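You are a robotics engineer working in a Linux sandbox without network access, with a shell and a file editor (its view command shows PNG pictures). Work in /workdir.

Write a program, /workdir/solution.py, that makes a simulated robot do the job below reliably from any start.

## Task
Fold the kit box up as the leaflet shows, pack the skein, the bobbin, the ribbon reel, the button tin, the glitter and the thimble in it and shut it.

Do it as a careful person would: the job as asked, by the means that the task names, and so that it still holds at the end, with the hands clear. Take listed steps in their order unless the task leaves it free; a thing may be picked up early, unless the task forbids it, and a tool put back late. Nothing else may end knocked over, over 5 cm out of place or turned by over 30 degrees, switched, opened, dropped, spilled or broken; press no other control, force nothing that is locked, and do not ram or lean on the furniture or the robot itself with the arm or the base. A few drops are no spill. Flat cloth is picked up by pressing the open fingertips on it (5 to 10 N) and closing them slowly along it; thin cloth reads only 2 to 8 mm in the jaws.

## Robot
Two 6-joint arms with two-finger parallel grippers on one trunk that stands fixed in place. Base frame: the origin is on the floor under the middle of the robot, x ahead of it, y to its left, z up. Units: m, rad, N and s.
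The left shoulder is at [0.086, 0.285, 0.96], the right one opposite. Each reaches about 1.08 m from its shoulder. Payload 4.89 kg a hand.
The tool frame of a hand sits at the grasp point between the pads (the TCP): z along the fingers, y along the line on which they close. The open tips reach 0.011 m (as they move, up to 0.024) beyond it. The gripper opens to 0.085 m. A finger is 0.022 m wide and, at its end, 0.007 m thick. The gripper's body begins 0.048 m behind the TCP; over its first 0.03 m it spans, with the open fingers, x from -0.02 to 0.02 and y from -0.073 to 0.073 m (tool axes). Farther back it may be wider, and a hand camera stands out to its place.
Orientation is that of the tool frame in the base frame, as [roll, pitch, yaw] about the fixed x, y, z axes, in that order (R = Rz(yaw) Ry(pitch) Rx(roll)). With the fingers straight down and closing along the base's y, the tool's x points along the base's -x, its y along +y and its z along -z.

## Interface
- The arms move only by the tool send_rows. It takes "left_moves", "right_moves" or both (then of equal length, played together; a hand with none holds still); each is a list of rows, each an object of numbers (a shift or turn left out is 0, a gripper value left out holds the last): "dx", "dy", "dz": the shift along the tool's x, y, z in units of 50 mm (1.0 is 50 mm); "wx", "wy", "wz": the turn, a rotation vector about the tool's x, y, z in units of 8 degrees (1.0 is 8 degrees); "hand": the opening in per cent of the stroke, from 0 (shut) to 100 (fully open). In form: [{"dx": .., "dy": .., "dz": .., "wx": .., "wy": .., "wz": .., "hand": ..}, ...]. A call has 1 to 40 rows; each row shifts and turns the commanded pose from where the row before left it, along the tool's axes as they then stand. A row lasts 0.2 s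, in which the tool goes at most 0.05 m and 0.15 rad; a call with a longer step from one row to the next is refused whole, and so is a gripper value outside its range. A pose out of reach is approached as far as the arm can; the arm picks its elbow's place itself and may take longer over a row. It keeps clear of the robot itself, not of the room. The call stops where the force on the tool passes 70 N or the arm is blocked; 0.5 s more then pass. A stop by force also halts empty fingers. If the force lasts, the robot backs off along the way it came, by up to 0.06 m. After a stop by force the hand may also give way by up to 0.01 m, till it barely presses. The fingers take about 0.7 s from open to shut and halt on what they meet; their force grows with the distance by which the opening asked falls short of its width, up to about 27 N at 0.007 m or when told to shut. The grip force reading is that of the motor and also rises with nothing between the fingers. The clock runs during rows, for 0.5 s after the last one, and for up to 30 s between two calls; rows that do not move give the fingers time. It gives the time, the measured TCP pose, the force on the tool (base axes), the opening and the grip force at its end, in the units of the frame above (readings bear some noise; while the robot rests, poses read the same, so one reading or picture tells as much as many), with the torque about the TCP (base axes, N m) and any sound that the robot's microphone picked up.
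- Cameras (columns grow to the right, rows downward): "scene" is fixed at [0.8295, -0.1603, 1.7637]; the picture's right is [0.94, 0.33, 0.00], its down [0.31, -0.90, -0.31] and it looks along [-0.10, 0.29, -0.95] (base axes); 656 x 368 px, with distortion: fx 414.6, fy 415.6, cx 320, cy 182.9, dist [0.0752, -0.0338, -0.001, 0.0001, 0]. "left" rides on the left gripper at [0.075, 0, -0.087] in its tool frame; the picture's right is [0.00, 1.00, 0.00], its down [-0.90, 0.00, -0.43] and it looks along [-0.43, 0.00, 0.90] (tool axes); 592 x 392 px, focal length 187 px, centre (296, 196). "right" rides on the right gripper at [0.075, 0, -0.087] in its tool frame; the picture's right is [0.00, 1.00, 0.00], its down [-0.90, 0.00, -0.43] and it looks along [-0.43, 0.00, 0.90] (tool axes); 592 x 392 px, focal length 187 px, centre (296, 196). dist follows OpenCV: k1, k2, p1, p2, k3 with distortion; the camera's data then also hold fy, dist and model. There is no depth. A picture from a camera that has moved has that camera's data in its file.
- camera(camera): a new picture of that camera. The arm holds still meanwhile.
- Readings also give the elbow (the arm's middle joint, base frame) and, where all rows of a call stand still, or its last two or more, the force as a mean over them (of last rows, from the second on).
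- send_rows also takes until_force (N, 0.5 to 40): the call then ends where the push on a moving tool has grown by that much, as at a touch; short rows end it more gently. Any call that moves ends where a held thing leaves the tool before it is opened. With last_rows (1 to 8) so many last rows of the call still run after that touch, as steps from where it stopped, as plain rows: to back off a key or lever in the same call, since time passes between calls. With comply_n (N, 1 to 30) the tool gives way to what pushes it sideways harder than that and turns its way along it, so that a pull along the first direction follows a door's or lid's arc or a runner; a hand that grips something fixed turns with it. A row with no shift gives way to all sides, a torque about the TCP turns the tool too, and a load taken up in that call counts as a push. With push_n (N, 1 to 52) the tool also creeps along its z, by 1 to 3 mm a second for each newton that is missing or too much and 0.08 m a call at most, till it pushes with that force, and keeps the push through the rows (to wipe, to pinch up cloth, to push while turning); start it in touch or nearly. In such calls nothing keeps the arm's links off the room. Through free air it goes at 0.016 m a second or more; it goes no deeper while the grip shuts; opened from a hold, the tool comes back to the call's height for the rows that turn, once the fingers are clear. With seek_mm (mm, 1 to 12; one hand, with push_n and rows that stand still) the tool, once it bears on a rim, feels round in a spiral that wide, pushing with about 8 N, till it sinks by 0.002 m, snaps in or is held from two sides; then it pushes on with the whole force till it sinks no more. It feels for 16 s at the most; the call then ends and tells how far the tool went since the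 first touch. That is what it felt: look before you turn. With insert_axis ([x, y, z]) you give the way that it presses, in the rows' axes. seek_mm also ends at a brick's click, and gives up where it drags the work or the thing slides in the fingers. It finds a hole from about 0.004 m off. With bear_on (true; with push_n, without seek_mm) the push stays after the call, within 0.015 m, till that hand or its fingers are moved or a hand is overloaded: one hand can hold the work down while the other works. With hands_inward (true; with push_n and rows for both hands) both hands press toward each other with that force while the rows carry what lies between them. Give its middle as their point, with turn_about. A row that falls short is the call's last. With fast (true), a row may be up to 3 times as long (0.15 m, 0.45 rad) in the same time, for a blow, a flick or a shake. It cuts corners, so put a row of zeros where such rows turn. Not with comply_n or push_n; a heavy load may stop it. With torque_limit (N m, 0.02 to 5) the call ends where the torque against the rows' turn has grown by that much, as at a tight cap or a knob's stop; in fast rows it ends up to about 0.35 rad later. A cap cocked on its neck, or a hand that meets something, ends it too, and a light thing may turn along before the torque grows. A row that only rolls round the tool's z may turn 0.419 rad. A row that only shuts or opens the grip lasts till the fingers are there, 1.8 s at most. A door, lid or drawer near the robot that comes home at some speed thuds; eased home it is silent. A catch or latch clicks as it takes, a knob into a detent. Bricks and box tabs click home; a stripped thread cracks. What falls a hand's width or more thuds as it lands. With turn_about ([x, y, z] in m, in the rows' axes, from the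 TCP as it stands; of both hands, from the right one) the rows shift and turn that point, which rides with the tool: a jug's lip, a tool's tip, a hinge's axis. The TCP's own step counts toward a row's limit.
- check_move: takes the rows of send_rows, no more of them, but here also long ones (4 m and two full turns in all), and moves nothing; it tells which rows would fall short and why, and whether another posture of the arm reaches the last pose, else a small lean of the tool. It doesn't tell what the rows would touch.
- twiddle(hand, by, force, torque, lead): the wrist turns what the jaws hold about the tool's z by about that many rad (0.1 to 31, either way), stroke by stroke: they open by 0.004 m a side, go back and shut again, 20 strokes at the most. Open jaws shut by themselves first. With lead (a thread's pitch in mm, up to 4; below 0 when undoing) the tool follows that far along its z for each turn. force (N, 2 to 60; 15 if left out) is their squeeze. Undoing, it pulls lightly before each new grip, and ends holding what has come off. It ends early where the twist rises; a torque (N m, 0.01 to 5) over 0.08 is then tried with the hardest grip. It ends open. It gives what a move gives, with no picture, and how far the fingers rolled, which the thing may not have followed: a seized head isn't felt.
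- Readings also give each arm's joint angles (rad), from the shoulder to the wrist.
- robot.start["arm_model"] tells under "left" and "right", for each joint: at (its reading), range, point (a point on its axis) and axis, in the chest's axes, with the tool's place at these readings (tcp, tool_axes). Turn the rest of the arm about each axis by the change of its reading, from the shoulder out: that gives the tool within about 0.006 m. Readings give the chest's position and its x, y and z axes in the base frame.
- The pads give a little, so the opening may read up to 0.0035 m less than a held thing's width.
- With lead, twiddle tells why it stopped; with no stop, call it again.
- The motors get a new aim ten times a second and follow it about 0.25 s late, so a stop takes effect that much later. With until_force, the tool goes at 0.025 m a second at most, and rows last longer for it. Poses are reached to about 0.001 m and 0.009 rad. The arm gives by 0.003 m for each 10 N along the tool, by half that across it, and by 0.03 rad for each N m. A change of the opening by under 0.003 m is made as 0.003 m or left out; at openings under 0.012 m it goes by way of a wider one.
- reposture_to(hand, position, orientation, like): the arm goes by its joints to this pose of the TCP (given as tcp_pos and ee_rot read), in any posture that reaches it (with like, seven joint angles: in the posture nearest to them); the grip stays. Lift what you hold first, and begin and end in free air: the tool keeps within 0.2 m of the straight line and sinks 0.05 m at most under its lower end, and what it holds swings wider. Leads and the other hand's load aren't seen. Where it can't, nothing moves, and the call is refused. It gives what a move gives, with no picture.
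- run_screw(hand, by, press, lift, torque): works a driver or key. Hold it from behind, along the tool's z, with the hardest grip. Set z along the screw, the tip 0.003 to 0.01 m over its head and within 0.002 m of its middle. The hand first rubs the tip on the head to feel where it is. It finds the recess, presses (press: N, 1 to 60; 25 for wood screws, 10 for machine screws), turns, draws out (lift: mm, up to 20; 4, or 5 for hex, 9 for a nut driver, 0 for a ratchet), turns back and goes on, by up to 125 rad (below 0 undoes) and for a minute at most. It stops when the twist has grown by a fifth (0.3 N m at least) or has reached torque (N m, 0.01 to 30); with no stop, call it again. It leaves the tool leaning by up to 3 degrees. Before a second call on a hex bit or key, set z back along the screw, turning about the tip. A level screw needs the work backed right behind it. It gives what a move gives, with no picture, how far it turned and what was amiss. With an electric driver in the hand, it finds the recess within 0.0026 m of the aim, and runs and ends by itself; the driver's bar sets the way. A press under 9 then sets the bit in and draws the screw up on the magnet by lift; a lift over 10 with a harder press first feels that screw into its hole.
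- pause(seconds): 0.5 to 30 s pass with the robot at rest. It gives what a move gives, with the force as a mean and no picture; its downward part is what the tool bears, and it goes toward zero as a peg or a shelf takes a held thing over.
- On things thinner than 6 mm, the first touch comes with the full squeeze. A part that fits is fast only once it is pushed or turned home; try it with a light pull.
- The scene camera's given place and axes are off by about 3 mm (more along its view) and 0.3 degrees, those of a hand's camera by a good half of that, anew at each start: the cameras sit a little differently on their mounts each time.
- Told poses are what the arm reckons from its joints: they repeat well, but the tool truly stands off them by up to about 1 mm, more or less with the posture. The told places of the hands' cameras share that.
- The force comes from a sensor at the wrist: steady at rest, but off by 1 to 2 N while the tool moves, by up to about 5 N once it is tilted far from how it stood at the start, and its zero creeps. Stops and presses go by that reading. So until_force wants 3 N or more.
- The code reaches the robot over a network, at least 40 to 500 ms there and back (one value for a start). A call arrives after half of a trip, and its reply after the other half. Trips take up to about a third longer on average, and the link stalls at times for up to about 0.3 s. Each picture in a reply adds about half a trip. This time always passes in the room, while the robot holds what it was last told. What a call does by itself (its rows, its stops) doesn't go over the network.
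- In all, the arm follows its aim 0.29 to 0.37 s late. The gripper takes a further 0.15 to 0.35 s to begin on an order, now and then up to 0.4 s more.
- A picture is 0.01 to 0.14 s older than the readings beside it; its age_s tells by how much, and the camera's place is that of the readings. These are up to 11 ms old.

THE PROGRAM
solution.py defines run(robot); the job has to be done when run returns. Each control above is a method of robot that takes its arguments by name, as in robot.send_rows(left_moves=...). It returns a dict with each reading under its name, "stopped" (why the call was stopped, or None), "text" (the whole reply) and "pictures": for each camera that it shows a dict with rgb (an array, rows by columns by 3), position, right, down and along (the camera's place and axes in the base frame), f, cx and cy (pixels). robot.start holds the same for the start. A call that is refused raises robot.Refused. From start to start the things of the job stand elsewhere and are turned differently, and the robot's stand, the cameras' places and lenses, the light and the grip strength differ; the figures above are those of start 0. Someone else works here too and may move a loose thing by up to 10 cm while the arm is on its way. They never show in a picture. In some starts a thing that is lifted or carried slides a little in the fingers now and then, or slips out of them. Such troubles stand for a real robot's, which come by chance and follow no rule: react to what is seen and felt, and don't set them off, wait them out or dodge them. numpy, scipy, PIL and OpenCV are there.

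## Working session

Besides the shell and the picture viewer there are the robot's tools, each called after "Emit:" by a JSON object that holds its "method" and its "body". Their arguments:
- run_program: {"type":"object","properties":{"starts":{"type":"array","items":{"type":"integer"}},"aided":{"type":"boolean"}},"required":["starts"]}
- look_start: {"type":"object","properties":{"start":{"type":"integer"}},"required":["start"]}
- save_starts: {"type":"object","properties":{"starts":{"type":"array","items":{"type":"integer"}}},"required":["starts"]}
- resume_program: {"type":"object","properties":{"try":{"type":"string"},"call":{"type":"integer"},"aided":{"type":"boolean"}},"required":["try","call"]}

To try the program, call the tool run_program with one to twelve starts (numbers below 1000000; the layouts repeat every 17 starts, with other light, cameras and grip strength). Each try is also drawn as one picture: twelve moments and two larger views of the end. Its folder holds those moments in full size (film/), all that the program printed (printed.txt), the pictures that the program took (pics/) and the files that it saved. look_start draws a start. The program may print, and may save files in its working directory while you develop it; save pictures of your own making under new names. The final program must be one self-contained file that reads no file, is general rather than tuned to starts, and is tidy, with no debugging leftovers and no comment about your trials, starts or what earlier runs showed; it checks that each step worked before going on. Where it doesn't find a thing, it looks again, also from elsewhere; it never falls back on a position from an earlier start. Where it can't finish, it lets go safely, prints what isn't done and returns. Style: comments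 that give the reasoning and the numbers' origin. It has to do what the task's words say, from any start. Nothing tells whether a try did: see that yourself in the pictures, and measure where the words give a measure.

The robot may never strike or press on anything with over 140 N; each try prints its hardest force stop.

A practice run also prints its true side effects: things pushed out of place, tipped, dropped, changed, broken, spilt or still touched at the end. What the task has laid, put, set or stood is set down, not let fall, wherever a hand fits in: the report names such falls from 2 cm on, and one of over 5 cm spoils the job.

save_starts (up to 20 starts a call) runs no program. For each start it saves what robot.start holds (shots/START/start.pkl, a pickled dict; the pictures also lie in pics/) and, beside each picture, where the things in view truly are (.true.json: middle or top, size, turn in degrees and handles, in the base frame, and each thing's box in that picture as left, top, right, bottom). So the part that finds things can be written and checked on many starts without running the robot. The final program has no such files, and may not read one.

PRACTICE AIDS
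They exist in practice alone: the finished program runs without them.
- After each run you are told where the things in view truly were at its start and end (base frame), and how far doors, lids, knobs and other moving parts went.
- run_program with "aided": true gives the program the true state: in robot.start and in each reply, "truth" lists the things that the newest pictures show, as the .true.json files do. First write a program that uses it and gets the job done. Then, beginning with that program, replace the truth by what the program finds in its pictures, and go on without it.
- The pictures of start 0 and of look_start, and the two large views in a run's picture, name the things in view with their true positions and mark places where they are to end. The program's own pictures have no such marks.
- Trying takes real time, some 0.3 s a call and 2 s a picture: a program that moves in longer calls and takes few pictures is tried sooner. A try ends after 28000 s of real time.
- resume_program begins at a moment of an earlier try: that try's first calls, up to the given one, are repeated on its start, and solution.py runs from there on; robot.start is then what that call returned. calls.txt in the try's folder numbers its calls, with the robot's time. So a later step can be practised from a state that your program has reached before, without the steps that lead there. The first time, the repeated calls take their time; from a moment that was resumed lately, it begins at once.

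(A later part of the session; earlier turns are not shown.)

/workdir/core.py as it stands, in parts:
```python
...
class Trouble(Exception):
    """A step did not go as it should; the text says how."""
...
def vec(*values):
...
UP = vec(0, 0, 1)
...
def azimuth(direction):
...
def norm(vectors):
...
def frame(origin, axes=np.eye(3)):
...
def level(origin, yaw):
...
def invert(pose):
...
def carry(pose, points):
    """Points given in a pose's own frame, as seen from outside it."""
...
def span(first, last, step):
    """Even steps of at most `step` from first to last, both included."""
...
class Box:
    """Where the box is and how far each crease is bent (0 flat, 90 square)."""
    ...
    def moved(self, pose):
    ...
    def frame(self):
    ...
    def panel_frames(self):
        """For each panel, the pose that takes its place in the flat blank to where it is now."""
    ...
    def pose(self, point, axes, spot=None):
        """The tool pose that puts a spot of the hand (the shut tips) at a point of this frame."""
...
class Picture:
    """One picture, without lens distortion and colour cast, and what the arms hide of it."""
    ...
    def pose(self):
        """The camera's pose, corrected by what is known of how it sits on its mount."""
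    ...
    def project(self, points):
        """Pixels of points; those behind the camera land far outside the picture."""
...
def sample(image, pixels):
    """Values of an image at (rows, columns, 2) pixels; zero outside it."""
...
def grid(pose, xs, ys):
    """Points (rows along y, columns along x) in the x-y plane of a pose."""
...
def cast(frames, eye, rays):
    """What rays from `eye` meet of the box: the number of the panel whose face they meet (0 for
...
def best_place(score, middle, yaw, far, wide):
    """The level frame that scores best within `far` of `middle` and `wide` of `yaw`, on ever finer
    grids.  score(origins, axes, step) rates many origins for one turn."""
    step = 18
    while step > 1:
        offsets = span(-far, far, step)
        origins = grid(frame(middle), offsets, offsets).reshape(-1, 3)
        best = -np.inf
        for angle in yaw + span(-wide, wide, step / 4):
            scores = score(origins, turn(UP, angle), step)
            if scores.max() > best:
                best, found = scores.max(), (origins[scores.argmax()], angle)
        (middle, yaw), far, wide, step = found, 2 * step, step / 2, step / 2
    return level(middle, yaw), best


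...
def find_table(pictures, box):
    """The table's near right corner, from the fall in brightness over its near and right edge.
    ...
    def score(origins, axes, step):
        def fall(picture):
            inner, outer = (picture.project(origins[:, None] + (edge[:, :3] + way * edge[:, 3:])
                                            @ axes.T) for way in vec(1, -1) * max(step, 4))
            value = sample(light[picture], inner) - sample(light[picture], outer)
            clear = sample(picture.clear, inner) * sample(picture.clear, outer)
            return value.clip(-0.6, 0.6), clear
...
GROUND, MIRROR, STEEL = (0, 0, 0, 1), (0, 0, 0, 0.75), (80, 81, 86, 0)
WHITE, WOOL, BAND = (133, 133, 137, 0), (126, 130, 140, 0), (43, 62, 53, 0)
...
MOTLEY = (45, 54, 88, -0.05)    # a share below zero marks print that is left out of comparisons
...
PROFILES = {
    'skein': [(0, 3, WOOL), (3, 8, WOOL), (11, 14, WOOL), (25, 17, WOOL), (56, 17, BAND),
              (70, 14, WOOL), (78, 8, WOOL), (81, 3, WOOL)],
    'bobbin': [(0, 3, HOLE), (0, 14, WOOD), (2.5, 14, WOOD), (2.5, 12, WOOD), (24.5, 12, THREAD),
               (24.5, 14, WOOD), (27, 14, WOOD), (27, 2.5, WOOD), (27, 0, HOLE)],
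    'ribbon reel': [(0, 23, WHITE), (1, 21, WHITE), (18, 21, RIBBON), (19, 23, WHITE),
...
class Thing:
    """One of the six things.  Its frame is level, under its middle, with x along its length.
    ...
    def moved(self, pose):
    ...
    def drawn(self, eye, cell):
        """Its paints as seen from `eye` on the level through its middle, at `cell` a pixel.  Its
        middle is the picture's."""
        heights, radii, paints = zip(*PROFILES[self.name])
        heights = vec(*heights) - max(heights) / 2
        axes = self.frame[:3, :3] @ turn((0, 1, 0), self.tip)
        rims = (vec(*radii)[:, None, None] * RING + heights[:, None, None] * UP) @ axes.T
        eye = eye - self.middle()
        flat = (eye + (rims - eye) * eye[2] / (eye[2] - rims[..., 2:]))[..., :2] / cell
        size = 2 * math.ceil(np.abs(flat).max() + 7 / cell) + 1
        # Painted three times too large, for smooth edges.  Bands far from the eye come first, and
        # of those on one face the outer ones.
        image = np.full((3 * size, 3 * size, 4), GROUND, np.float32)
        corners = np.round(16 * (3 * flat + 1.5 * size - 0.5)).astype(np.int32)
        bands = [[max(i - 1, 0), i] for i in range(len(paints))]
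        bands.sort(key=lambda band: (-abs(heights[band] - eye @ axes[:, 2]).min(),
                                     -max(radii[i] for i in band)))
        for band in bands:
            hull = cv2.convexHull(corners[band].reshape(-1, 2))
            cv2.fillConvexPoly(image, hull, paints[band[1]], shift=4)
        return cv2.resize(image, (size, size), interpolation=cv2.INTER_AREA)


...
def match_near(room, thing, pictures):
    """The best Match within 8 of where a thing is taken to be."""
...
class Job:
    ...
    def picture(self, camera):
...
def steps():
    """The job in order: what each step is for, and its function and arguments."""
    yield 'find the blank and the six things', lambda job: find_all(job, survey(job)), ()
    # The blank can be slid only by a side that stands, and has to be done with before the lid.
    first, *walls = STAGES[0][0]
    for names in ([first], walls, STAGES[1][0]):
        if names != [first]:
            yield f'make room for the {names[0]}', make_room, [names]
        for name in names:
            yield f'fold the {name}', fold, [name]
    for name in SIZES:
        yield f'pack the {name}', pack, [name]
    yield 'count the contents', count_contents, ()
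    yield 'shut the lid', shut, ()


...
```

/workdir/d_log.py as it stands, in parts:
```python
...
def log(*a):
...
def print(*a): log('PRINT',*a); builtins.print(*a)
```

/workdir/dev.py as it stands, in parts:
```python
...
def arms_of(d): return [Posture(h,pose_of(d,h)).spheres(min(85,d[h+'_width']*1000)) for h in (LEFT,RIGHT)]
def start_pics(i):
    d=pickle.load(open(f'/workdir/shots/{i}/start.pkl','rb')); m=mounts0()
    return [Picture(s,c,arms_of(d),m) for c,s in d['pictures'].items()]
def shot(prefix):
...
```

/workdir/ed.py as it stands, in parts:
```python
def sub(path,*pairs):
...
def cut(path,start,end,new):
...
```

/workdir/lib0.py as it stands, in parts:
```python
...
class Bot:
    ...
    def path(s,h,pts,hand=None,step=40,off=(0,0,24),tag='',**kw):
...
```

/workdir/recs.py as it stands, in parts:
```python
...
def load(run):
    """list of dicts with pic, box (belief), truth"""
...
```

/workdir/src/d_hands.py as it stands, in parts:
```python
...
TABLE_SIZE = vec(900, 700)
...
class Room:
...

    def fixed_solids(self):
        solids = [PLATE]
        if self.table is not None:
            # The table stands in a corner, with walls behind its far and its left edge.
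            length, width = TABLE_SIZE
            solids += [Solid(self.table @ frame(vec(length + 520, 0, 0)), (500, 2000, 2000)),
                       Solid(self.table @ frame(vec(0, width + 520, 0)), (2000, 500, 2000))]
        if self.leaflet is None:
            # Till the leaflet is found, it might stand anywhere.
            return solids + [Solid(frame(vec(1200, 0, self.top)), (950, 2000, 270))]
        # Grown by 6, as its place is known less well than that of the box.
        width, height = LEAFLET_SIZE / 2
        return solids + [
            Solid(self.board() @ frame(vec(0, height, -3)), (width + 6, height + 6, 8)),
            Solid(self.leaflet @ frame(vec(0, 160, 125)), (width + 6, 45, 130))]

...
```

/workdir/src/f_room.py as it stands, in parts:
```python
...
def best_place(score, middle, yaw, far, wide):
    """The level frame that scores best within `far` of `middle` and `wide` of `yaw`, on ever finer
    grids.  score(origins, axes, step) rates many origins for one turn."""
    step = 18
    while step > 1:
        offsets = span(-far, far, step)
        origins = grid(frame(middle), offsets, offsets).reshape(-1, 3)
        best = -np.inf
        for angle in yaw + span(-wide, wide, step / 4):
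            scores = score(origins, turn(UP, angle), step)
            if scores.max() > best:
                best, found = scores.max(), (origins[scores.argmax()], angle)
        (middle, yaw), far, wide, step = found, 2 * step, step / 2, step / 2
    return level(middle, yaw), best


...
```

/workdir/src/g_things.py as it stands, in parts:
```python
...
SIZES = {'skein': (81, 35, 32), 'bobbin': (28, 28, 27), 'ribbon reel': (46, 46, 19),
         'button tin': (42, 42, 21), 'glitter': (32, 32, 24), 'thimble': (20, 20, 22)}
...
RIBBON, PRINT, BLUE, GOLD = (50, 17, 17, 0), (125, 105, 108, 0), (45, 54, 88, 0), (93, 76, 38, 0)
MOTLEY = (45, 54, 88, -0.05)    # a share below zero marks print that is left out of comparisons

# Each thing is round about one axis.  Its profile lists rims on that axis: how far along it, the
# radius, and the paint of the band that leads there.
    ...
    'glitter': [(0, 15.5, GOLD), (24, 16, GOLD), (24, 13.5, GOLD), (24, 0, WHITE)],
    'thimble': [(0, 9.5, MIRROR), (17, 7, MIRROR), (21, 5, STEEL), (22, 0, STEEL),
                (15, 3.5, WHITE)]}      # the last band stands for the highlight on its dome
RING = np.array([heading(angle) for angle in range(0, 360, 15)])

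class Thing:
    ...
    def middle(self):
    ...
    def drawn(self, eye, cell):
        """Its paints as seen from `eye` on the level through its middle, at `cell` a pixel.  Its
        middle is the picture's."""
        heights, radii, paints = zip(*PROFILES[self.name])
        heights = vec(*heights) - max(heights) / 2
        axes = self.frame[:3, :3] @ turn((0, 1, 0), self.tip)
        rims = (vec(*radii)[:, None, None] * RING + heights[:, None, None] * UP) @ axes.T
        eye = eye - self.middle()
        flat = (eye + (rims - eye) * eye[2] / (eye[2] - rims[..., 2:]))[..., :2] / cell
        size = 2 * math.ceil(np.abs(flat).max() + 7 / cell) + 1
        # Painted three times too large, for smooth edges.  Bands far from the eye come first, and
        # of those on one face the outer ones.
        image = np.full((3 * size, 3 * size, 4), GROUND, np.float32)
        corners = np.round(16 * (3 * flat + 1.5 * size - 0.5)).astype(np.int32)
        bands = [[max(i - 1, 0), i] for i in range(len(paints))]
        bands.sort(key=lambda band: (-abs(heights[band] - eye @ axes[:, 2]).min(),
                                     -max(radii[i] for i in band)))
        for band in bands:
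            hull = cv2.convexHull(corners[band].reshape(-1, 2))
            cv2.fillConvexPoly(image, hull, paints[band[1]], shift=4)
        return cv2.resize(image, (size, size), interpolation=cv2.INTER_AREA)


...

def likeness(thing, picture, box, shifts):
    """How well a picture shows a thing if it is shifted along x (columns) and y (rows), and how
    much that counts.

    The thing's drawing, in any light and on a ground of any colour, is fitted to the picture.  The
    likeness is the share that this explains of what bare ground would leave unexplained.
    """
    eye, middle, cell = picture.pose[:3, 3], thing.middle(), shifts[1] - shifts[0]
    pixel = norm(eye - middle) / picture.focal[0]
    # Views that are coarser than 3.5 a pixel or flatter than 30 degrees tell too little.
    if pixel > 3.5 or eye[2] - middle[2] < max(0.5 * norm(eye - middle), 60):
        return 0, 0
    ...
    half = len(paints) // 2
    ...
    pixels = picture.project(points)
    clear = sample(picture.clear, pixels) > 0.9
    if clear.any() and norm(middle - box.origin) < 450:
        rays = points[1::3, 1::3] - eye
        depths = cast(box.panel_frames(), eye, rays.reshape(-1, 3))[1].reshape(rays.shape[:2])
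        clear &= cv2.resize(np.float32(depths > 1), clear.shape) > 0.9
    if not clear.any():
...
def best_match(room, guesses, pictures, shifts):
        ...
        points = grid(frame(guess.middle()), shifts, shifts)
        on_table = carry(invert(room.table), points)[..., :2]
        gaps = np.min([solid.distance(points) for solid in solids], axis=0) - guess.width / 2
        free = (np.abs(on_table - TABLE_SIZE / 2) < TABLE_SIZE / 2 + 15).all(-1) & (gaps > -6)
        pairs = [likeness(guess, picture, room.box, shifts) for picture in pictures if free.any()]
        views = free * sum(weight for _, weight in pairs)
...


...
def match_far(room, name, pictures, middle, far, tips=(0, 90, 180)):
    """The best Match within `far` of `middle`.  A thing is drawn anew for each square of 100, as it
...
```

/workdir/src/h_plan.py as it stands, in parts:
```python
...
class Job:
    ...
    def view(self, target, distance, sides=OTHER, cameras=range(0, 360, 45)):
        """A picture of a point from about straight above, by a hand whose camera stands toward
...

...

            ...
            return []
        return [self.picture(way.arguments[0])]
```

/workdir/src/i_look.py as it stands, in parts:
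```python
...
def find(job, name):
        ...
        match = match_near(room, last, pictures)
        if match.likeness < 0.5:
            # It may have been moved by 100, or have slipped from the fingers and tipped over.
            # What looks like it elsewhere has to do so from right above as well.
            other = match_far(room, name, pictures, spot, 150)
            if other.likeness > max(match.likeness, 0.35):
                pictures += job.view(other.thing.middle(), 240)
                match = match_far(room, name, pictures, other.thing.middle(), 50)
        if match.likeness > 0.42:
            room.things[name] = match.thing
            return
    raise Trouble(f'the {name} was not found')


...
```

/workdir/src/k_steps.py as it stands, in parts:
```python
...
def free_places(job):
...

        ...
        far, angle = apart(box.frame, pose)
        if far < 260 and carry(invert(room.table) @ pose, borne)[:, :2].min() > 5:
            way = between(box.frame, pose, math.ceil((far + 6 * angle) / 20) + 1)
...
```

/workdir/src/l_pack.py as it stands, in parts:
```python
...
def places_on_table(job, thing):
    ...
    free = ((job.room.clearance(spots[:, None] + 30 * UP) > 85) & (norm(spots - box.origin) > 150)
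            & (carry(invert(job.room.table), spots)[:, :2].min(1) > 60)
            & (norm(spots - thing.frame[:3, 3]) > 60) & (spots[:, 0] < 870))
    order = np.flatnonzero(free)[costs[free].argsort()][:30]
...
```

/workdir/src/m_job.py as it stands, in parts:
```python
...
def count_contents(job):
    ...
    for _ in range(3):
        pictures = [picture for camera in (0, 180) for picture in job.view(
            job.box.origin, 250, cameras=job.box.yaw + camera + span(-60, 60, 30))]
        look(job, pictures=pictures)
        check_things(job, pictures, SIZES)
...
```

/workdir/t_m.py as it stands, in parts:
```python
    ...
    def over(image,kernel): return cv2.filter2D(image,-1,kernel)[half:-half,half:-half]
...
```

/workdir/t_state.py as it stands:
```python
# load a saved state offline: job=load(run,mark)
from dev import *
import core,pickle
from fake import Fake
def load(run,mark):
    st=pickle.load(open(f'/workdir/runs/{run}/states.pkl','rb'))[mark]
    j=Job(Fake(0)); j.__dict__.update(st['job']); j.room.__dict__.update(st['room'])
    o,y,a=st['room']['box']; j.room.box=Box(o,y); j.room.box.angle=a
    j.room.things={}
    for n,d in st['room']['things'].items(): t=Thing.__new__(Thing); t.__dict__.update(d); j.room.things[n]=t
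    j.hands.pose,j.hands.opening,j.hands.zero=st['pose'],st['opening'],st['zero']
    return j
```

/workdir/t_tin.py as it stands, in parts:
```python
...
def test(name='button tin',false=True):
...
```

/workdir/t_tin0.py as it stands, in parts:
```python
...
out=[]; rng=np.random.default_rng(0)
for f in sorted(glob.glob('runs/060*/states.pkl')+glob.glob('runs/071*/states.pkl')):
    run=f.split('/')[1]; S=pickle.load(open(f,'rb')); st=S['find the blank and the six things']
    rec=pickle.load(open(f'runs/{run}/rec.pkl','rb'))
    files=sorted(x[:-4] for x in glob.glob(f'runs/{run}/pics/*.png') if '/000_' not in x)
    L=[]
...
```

View /workdir/tmp/a.png

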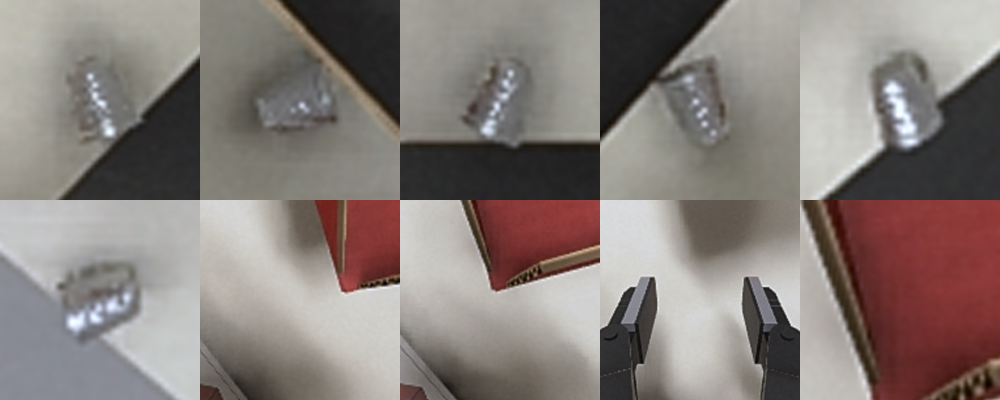

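```bash
cd /workdir && cat > t_table.py <<'EOF'
from dev import *
import recs,sys,glob,inspect
src=inspect.getsource(core.find_table); bp=inspect.getsource(core.best_place)
def edge_offsets(P,T):
    # per picture: where along the normal the steepest fall lies, on the right edge and the near edge
    out=[]
    for which in (0,1):
        res=[]
        for p in P:
            for a in range(60,860 if which==0 else 660,100):
                xs,ys=span(a-30,a+30,5),span(-20,20,0.5)
                G=grid(T,xs,ys) if which==0 else grid(T,ys,xs).transpose(1,0,2)
                if norm(G.mean((0,1))-p.pose[:3,3])>450: continue
                px=p.project(G); cl=sample(p.clear,px)
                if cl.min()<0.9: continue
                L=np.log(sample(p.rgb,px).max(2)+15).mean(1); d=L[4:]-L[:-4]
                if d.max()>0.25: res.append((a,ys[2+d.argmax()]))
        res=np.array(res).reshape(-1,2)
        out.append([np.median(res[res[:,0]==a,1]) for a in np.unique(res[:,0])])
    return out
for f in sorted(glob.glob('runs/071*/states.pkl')):
    run=f.split('/')[1]; n=int(run.split('start')[1])
    S=pickle.load(open(f,'rb'))['find the blank and the six things']
    rec=pickle.load(open(f'runs/{run}/rec.pkl','rb'))
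    files=sorted(x[:-4] for x in glob.glob(f'runs/{run}/pics/*.png') if '/000_' not in x)
    P=[]
    for e,fn in zip(rec,files):
        if e['n']>S['n']: break
        cam,s=list(e['pictures'].items())[0]; assert fn.endswith(cam)
        P.append(Picture(dict(s,rgb=cv2.imread(fn+'.png')[:,:,::-1].copy()),cam,arms_of(e),S['job']['mounts']))
    box=Box(*S['room']['box'][:2]); print(run)
    for a,b in (('max(step, 4)','step > 1'),('max(step, 1.5)','step > 0.5')):
        exec(src.replace('max(step, 4)',a),core.__dict__); exec(bp.replace('step > 1',b),core.__dict__)
        t=time.time(); T=core.find_table(P,box); print('  ',T[:2,3].round(),round(azimuth(T[:3,0]),1),*[np.array(o).round().astype(int) for o in edge_offsets(P,T)],'%.1fs'%(time.time()-t),flush=True)
EOF
export OMP_NUM_THREADS=1 OPENBLAS_NUM_THREADS=1; time python t_table.py
```

```text
071_start34
   [236.  -8.] 0.4 [ 2  1  0  0 -2 -2] [] 1.3s
   [232.  -6.] 0.1 [ 0  0  0  0 -1  0] [] 1.5s
071_start35
   [179. 150.] -0.2 [-3 -2 -3 -1 -1  0] [] 1.4s
   [181. 147.] 0.0 [-2 -2 -3 -2 -2 -2] [] 1.4s
071_start36
   [178. 144.] -0.2 [0 0 1 0 0 1] [] 1.4s
   [180. 144.] -0.0 [ 0 -1  0  0  0 -1] [] 1.5s
071_start39
   [233. -30.] -44.6 [ 2  2  2  1  0  0 -2 -2] [] 1.4s
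   [234. -28.] -44.9 [ 0  0  0  0  0  0  0 -1] [] 1.3s
071_start41
   [232. -27.] -44.9 [0 0 0 0 0 0 0] [] 1.3s
   [230. -24.] -45.1 [0 0 0 0 0 1 1] [] 1.4s
071_start42
   [232.  99.] -0.4 [-4 -3 -2 -2 -2  0  2  2] [-4] 1.3s
   [231.  96.] -0.2 [-2 -2 -1 -1 -2  0  0  1] [-2] 1.4s
071_start43
   [231.  45.] -0.1 [ 0 -1  0  1  1  2] [] 1.4s
   [231.  45.] 0.1 [-1 -1 -1  0 -1  0] [] 1.4s
071_start46
   [280.  45.] 0.0 [-1 -1 -2 -2 -2 -2 -2 -2] [1] 1.4s
   [281.  44.] 0.0 [ 0  0  0  0  0 -1 -1  0] [0] 1.5s
071_start47
   [228. -26.] -44.8 [-2 -1 -1 -1  0 -1] [] 1.6s
   [226. -25.] -44.8 [-1  0  0  0  0  0] [] 1.7s
071_start48
   [180. 147.] 0.0 [-3 -2 -3 -2 -2 -2 -2] [] 1.4s
   [183. 145.] 0.0 [0 0 0 0 0 0 0] [] 1.6s
071_start49
   [233.  48.] -0.5 [-2 -1  0  0  0  1  3] [-4] 1.7s
   [232.  47.] -0.2 [-1 -1  0  0 -1  0  0] [-2] 1.7s
071_start50
   [230.  46.] -0.2 [ 0 -1  0  1  2] [-1] 1.5s
   [231.  47.] -0.2 [-2 -1 -1  0  0] [-2] 1.6s
real	0m37.608s
user	0m32.795s
sys	0m4.797s
```

```bash
cd /workdir && cat > e.py <<'EOF'
from ed import *
sub('src/f_room.py',"max(step, 4)","max(step, 1.5)","while step > 1:","while step > 0.5:")
sub('src/d_hands.py',"""    def fixed_solids(self):""","""    def inside(self, points):
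        \"\"\"How far inside the table's edges points lie, seen from above.\"\"\"
        flat = carry(invert(self.table), points)[..., :2]
        return np.minimum(flat, TABLE_SIZE - flat).min(-1)

    def fixed_solids(self):""")
sub('src/k_steps.py',"carry(invert(room.table) @ pose, borne)[:, :2].min() > 5","room.inside(carry(pose, borne)).min() > 5")
sub('src/l_pack.py',"""            & (carry(invert(job.room.table), spots)[:, :2].min(1) > 60)
            & (norm(spots - thing.frame[:3, 3]) > 60) & (spots[:, 0] < 870))""","""            & (job.room.inside(spots) > 60) & (norm(spots - thing.frame[:3, 3]) > 60)
            & (spots[:, 0] < 870))""")
sub('src/g_things.py',"def likeness(thing, picture, box, shifts):","def likeness(thing, picture, room, shifts):",
"""    clear = sample(picture.clear, pixels) > 0.9
    if clear.any() and norm(middle - box.origin) < 450:
        rays = points[1::3, 1::3] - eye
        depths = cast(box.panel_frames(), eye, rays.reshape(-1, 3))[1].reshape(rays.shape[:2])
""","""    # Left out is what arms or box hide, and the table's edge, which would pass for a thing's.
    ground = eye + (points - eye) * (eye[2] - room.top) / (eye[2] - middle[2])
    clear = (sample(picture.clear, pixels) > 0.9) & (room.inside(ground) > 2 + pixel)
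    if clear.any() and norm(middle - room.box.origin) < 450:
        rays = points[1::3, 1::3] - eye
        depths = cast(room.box.panel_frames(), eye, rays.reshape(-1, 3))[1].reshape(rays.shape[:2])
""","""        on_table = carry(invert(room.table), points)[..., :2]
""","","""        free = (np.abs(on_table - TABLE_SIZE / 2) < TABLE_SIZE / 2 + 15).all(-1) & (gaps > -6)
        pairs = [likeness(guess, picture, room.box, shifts)""","""        free = (room.inside(points) > 0) & (gaps > -6)
        pairs = [likeness(guess, picture, room, shifts)""")
EOF
python e.py && awk 'length>100' src/*.py; python build.py; cat > t_x.py <<'EOF'
from dev import *
import recs
from t_state import load as ls
j=ls('071_start48','fold the back wall'); j.room.table=level(vec(183,145,j.room.top),0)
E=[e for e in recs.load('072_start48') if 312<e['n']<338]
c=vec(888,159,749)
j.room.things.pop('bobbin')
for e in E[:6]:
    print(e['n'],[('%.2f/%.1f'%m[1:],(m.thing.middle()-c).round(),round(azimuth(m.thing.frame[:3,0]))) for m in [match_far(j.room,'thimble',[e['pic']],c,50,[t]) for t in (0,90,180)]])
for k in range(4):
    print([('%.2f/%.1f'%m[1:],(m.thing.middle()-c).round(),round(azimuth(m.thing.frame[:3,0]))) for m in [match_far(j.room,'thimble',[e['pic'] for e in E[k:k+3]],c,150,[t]) for t in (0,90,180)]])
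EOF
export OMP_NUM_THREADS=1 OPENBLAS_NUM_THREADS=1; python t_x.py
```

```text
313 [('0.34/1.0', array([1., 1., 3.]), 0), ('0.33/1.0', array([-6.,  5.,  2.]), -24), ('0.29/0.9', array([12.,  1.,  3.]), 0)]
315 [('0.41/1.0', array([2., 0., 3.]), 0), ('0.40/1.0', array([-6.,  2.,  2.]), -18), ('0.20/1.0', array([14., -3.,  3.]), 0)]
317 [('0.24/1.0', array([0., 0., 3.]), 0), ('0.25/1.0', array([10.,  1.,  2.]), -105), ('0.17/1.0', array([-33.,  32.,   3.]), 0)]
319 [('0.38/0.9', array([ 0., -1.,  3.]), 0), ('0.29/1.0', array([-1., -1.,  2.]), -15), ('0.42/1.0', array([19., -1.,  3.]), 0)]
321 [('0.46/1.0', array([2., 4., 3.]), 0), ('0.43/1.0', array([9., 5., 2.]), -78), ('0.26/1.0', array([-14.,  10.,   3.]), 0)]
323 [('0.44/1.0', array([-12.,   5.,   3.]), 0), ('0.50/1.0', array([0., 5., 2.]), 0), ('0.38/1.0', array([-6.,  8.,  3.]), 0)]
[('0.30/3.0', array([1., 0., 3.]), 0), ('0.22/1.6', array([-91., 108.,   2.]), -135), ('0.22/1.0', array([13., -4.,  3.]), 0)]
[('0.33/2.8', array([ 1., -1.,  3.]), 0), ('0.31/3.0', array([-6.,  3.,  2.]), -15), ('0.26/1.4', array([17., -4.,  3.]), 0)]
[('0.05/1.3', array([-117.,   64.,    3.]), 0), ('0.22/1.7', array([-91., 108.,   2.]), -135), ('0.35/1.1', array([19., -2.,  3.]), 0)]
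[('0.37/1.4', array([ 0., -1.,  3.]), 0), ('0.11/1.2', array([-88., 133.,   2.]), -81), ('0.42/1.0', array([19., -1.,  3.]), 0)]
```

```bash
cd /workdir && cat > t_x.py <<'EOF'
from dev import *
import recs,inspect,textwrap
from t_state import load as ls
j=ls('071_start48','fold the back wall'); j.room.table=level(vec(183,145,j.room.top),0)
E=[e for e in recs.load('072_start48') if 312<e['n']<338]
c=vec(888,159,749)
j.room.things.pop('bobbin')
src=textwrap.dedent(inspect.getsource(Thing.drawn)).replace("    for band in bands:","    bands.sort(key=lambda band: self.name=='thimble' and band[1]>=4)\n    for band in bands:")
exec(src,core.__dict__); Thing.drawn=core.drawn
base=core.PROFILES['thimble'][:4]
DULL=(20,20,26,0.5); DARK=(0,0,0,0.45)
for name,prof in dict(a=base+[(15,3.5,WHITE)],b=base+[(20,2,STEEL),(3,2.5,WHITE)],c=base+[(20,1.5,STEEL),(3,1.5,WHITE)],d=[(0,9.5,MIRROR),(17,7.5,MIRROR),(21,5,MIRROR),(22,0,MIRROR),(20,2,MIRROR),(3,2.5,WHITE)],
   e=[(0,9.5,DULL),(17,7.5,DULL),(21,5,DULL),(22,0,DULL),(20,2,DULL),(3,2.5,WHITE)],
   f=[(0,9.5,DULL),(17,7.5,DULL),(21,5,DULL),(22,0,DULL),(20,3,DULL),(3,3.5,MOTLEY)],
   g=[(0,9.5,DULL),(17,7.5,DULL),(21,5,DULL),(22,0,DULL),(20,3.5,DULL),(3,4,(100,100,106,0))]).items():
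    core.PROFILES['thimble']=prof
    th=Thing('thimble',level(vec(888,159,j.room.top),146),90)
    print(name,[' '.join('%.2f'%match_near(j.room,th.moved(th.frame@level(0*UP,a)),[e['pic']]).likeness for e in E[:6]) for a in (0,180)],
       [('%.2f/%.1f'%m[1:],(m.thing.middle()-c).round(),round(azimuth(m.thing.frame[:3,0]))) for m in [match_far(j.room,'thimble',[e['pic'] for e in E[k:k+3]],c,150,[90]) for k in (0,2)]])
EOF
export OMP_NUM_THREADS=1 OPENBLAS_NUM_THREADS=1; python t_x.py
```

```text
a ['0.38 0.34 0.27 0.22 0.37 0.24', '0.32 0.40 0.27 0.34 0.38 0.46'] [('0.34/2.3', array([ 6., -1.,  2.]), 165), ('0.32/1.0', array([ 0., -1.,  2.]), 57)]
b ['0.26 0.21 0.16 0.20 0.40 0.22', '0.28 0.26 0.20 0.31 0.42 0.36'] [('0.42/2.2', array([0., 1., 2.]), 63), ('0.49/2.1', array([0., 0., 2.]), -117)]
c ['0.25 0.20 0.16 0.20 0.38 0.23', '0.27 0.22 0.20 0.32 0.41 0.36'] [('0.40/2.2', array([0., 1., 2.]), 63), ('0.52/1.2', array([1., 0., 2.]), 63)]
d ['0.30 0.22 0.21 0.31 0.48 0.34', '0.30 0.27 0.20 0.33 0.46 0.40'] [('0.44/2.7', array([0., 0., 2.]), -117), ('0.56/1.4', array([1., 1., 2.]), 63)]
e ['0.28 0.22 0.17 0.30 0.42 0.34', '0.29 0.27 0.20 0.29 0.43 0.41'] [('0.42/2.7', array([0., 0., 2.]), -117), ('0.48/1.8', array([ 0., -1.,  2.]), -114)]
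f ['0.11 0.02 0.07 0.14 0.31 0.26', '0.13 0.09 0.08 0.10 0.32 0.36'] [('0.13/2.6', array([0., 0., 2.]), -126), ('0.27/2.0', array([0., 0., 2.]), -120)]
g ['0.27 0.23 0.18 0.29 0.44 0.36', '0.28 0.30 0.22 0.29 0.44 0.41'] [('0.39/2.7', array([0., 0., 2.]), -123), ('0.41/1.8', array([ 0., -1.,  2.]), -114)]
```

```bash
cd /workdir && cat > e.py <<'EOF'
from ed import *
sub('src/g_things.py',"""    'thimble': [(0, 9.5, MIRROR), (17, 7, MIRROR), (21, 5, STEEL), (22, 0, STEEL),
                (15, 3.5, WHITE)]}      # the last band stands for the highlight on its dome
""","""    'thimble': [(0, 9.5, MIRROR), (17, 7, MIRROR), (21, 5, STEEL), (22, 0, STEEL), (15, 3.5, SHINE)],
    'lying thimble': [(0, 9.5, MIRROR), (17, 7.5, MIRROR), (22, 2.5, MIRROR), (2, 2.3, SHINE)]}
""","""MOTLEY = (45, 54, 88, -0.05)    # a share below zero marks print that is left out of comparisons
""","""MOTLEY = (45, 54, 88, -0.05)    # a share below zero marks print that is left out of comparisons
SHINE = (134, 134, 138, 0)      # a highlight: a spot on the thimble's dome, or a streak on its side
""","""        heights, radii, paints = zip(*PROFILES[self.name])
""","""        lying = self.name == 'thimble' and self.tip == 90
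        heights, radii, paints = zip(*PROFILES['lying thimble' if lying else self.name])
""","""        # Painted three times too large, for smooth edges.  Bands far from the eye come first, and
        # of those on one face the outer ones.""","""        # Painted three times too large, for smooth edges.  Bands far from the eye come first, of
        # those on one face the outer ones, and a highlight last.""",
"""        bands.sort(key=lambda band: (-abs(heights[band] - eye @ axes[:, 2]).min(),
""","""        bands.sort(key=lambda band: (paints[band[1]] == SHINE,
                                     -abs(heights[band] - eye @ axes[:, 2]).min(),
""")
sub('src/g_things.py',"""(22, 0, STEEL), (15, 3.5, SHINE)],""","""(22, 0, STEEL),
                (15, 3.5, SHINE)],""")
cut('src/i_look.py',"        if match.likeness < 0.5:\n            # It may have","    raise Trouble(f'the {name} was not found')","""        if match.likeness < 0.5:
            # It may have been moved by 100, or have slipped from the fingers and tipped over.
            # What looks like it elsewhere has to do so in two more views, unlike a shadow.
            other = match_far(room, name, pictures, spot, 150)
            if other.likeness > max(match.likeness, 0.3):
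                pictures = job.views(other.thing.middle(), 240)
                match = match_far(room, name, pictures, other.thing.middle(), 50)
                match = match._replace(likeness=match.likeness * min(match.views / 1.5, 1))
        if match.likeness > 0.42:
            room.things[name] = match.thing
            return
""")
sub('src/h_plan.py',"""        return [self.picture(way.arguments[0])]
""","""        return [self.picture(way.arguments[0])]

    def views(self, target, distance):
        \"\"\"Two such pictures, with the camera to the left and to the right.\"\"\"
        return [picture for camera in (90, -90) for picture
                in self.view(target, distance, cameras=camera + span(-60, 60, 30))]
""")
sub('src/m_job.py',"""        pictures = [picture for camera in (0, 180) for picture in job.view(
            job.box.origin, 250, cameras=job.box.yaw + camera + span(-60, 60, 30))]
""","""        pictures = job.views(job.box.origin, 250)
""")
EOF
python e.py && awk 'length>100' src/*.py; python build.py; cat > t_x.py <<'EOF'
from dev import *
import recs,inspect,textwrap
from t_state import load as ls
j=ls('071_start48','fold the back wall'); j.room.table=level(vec(183,145,j.room.top),0)
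E=[e for e in recs.load('072_start48') if 312<e['n']<338]
c=vec(888,159,749)
j.room.things.pop('bobbin')
for k in range(5): print([('%.2f/%.1f'%m[1:],(m.thing.middle()-c).round(),m.thing.tip,round(azimuth(m.thing.frame[:3,0]))) for m in [match_far(j.room,'thimble',[e['pic'] for e in E[k:k+n]],c,150,t) for n,t in ((1,(0,90,180)),(2,(0,90,180)),(2,[90]))]])
EOF
export OMP_NUM_THREADS=1 OPENBLAS_NUM_THREADS=1; python t_x.py; python - <<'EOF'
import sys; sys.path.insert(0,'/workdir')
from t_tin import *
for n in SIZES: print(n,end=' '); test(n)
EOF
```

```text
[('0.34/1.0', array([1., 1., 3.]), 0, 0), ('0.47/1.7', array([0., 1., 2.]), 90, 60), ('0.47/1.7', array([0., 1., 2.]), 90, 60)]
[('0.41/1.0', array([2., 0., 3.]), 0, 0), ('0.49/1.5', array([0., 1., 2.]), 90, 66), ('0.49/1.5', array([0., 1., 2.]), 90, 66)]
[('0.52/1.0', array([1., 2., 2.]), 90, -111), ('0.58/1.2', array([1., 0., 2.]), 90, 63), ('0.58/1.2', array([1., 0., 2.]), 90, 63)]
[('0.54/0.9', array([1., 1., 2.]), 90, 63), ('0.54/0.9', array([1., 1., 2.]), 90, 63), ('0.54/0.9', array([1., 1., 2.]), 90, 63)]
[('0.46/1.0', array([2., 4., 3.]), 0, 0), ('0.42/1.7', array([1., 3., 3.]), 0, 0), ('0.36/1.6', array([-8.,  7.,  2.]), 90, 57)]
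skein 82 true [0.35 0.74 0.78 0.81 0.84] err [1.2 2.2 5.4] false [0.11 0.22 0.37]
bobbin 86 true [0.52 0.71 0.77 0.81 0.84] err [1.4 3.2 5.4] false [0.48 0.65 0.73]
ribbon reel 80 true [0.32 0.53 0.62 0.75 0.83] err [1.4 3.2 3.2] false [0.33 0.5  0.61]
button tin 110 true [0.34 0.46 0.66 0.75 0.83] err [1.  2.2 4.1] false [0.21 0.43 0.53]
glitter 91 true [0.   0.47 0.72 0.8  0.85] err [ 1.4  2.8 11.3] false [0.43 0.51 0.55]
thimble 81 true [0.   0.24 0.47 0.66 0.77] err [ 1.4  4.1 11.3] false [0.27 0.38 0.43]
```

```bash
cd /workdir && ls src && wc -l src/*.py && cat build.py && cat d_x.py && cat d_run.py && ls runs | tail -20
```

```text
a_head.py
b_box.py
c_arm.py
d_hands.py
e_see.py
f_room.py
g_things.py
h_plan.py
i_look.py
j_fold.py
k_steps.py
l_pack.py
l_shut.py
m_job.py
   145 src/a_head.py
   105 src/b_box.py
   116 src/c_arm.py
   407 src/d_hands.py
   368 src/e_see.py
    79 src/f_room.py
   190 src/g_things.py
   186 src/h_plan.py
   155 src/i_look.py
   292 src/j_fold.py
   181 src/k_steps.py
   218 src/l_pack.py
    73 src/l_shut.py
   214 src/m_job.py
  2729 total
import glob,sys
src=''.join(open(f).read() for f in sorted(glob.glob('/workdir/src/*.py')))
open('/workdir/core.py','w').write(src.rstrip()+'\n')
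if len(sys.argv)>1:
    extra=''.join(open(f).read() for f in sys.argv[1:] if f!='final')
    open('/workdir/solution.py','w').write(src.rstrip()+'\n'+extra)
def topple(job,side,name,camera):
    th=job.room.things[name]; h=job.hands
    mid=UP*th.height*0.55
    def g(lean): 
        ax=tool(camera,camera+180,lean); return frame(mid+(3-reach(th.width))*ax[:,2],ax)
    take(job,side,name,g(40))
    P=[shifted(th.frame@g(a),22*UP) for a in span(40,-32,7)]
    h.go(side,*P,touch='things')
    h.go(side,shifted(P[-1],-22*UP),step=4,touch='things',until_force=3)
    h.grip(side,th.width+14,'things'); job.load=None
    h.nudge(side,80*UP,touch='things'); job.room.things[name]=th
@guarded
def run(robot):
    job=restore(robot,SAVED)
    for name in ('bobbin','thimble','glitter','ribbon reel'):
        way=job.plan(topple,[(0,(s,name,c)) for s in OTHER for c in range(0,360,15)],job.parking)
        if way is None: log('no way',name); continue
        job.begin(way); topple(job,*way.arguments); job.hands.wait(3)
        log('===== toppled',name)
        find(job,name); pack(job,name)
        log('===== packed',name)
    for name in SIZES: pack(job,name)
    count_contents(job); shut(job)


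_steps=steps
def steps():
    for purpose,step,args in _steps():
        def wrapped(job,*a,step=step,purpose=purpose):
            JOB[0]=job
            try: step(job,*a)
            except Exception:
                log(traceback.format_exc()); raise
            mark(purpose)
        yield purpose,wrapped,args
_find=find
def find(job,name):
    _find(job,name); t=job.room.things[name]; s=''
    if name in LAST: s=' err %.0f'%norm(t.frame[:2,3]-1000*vec(*LAST[name]['centre'][:2]))
    log('    found',name,t.frame[:2,3],'tip',t.tip,'yaw %.0f'%azimuth(t.frame[:3,0]),'inbox',carry(invert(job.box.frame),t.frame[:3,3])[:2],s)
_near=match_near
def match_near(room,thing,pictures):
    m=_near(room,thing,pictures)
    if m.views>0.5: log('      near',thing.name,thing.tip,'%.2f/%.1f'%m[1:],len(pictures))
    return m
run=guarded(run)
064_start17
065_start17
066_start17
067_start17
068_start17
069_start17
070_start17
071_start34
071_start35
071_start36
071_start39
071_start41
071_start42
071_start43
071_start46
071_start47
071_start48
071_start49
071_start50
072_start48
```

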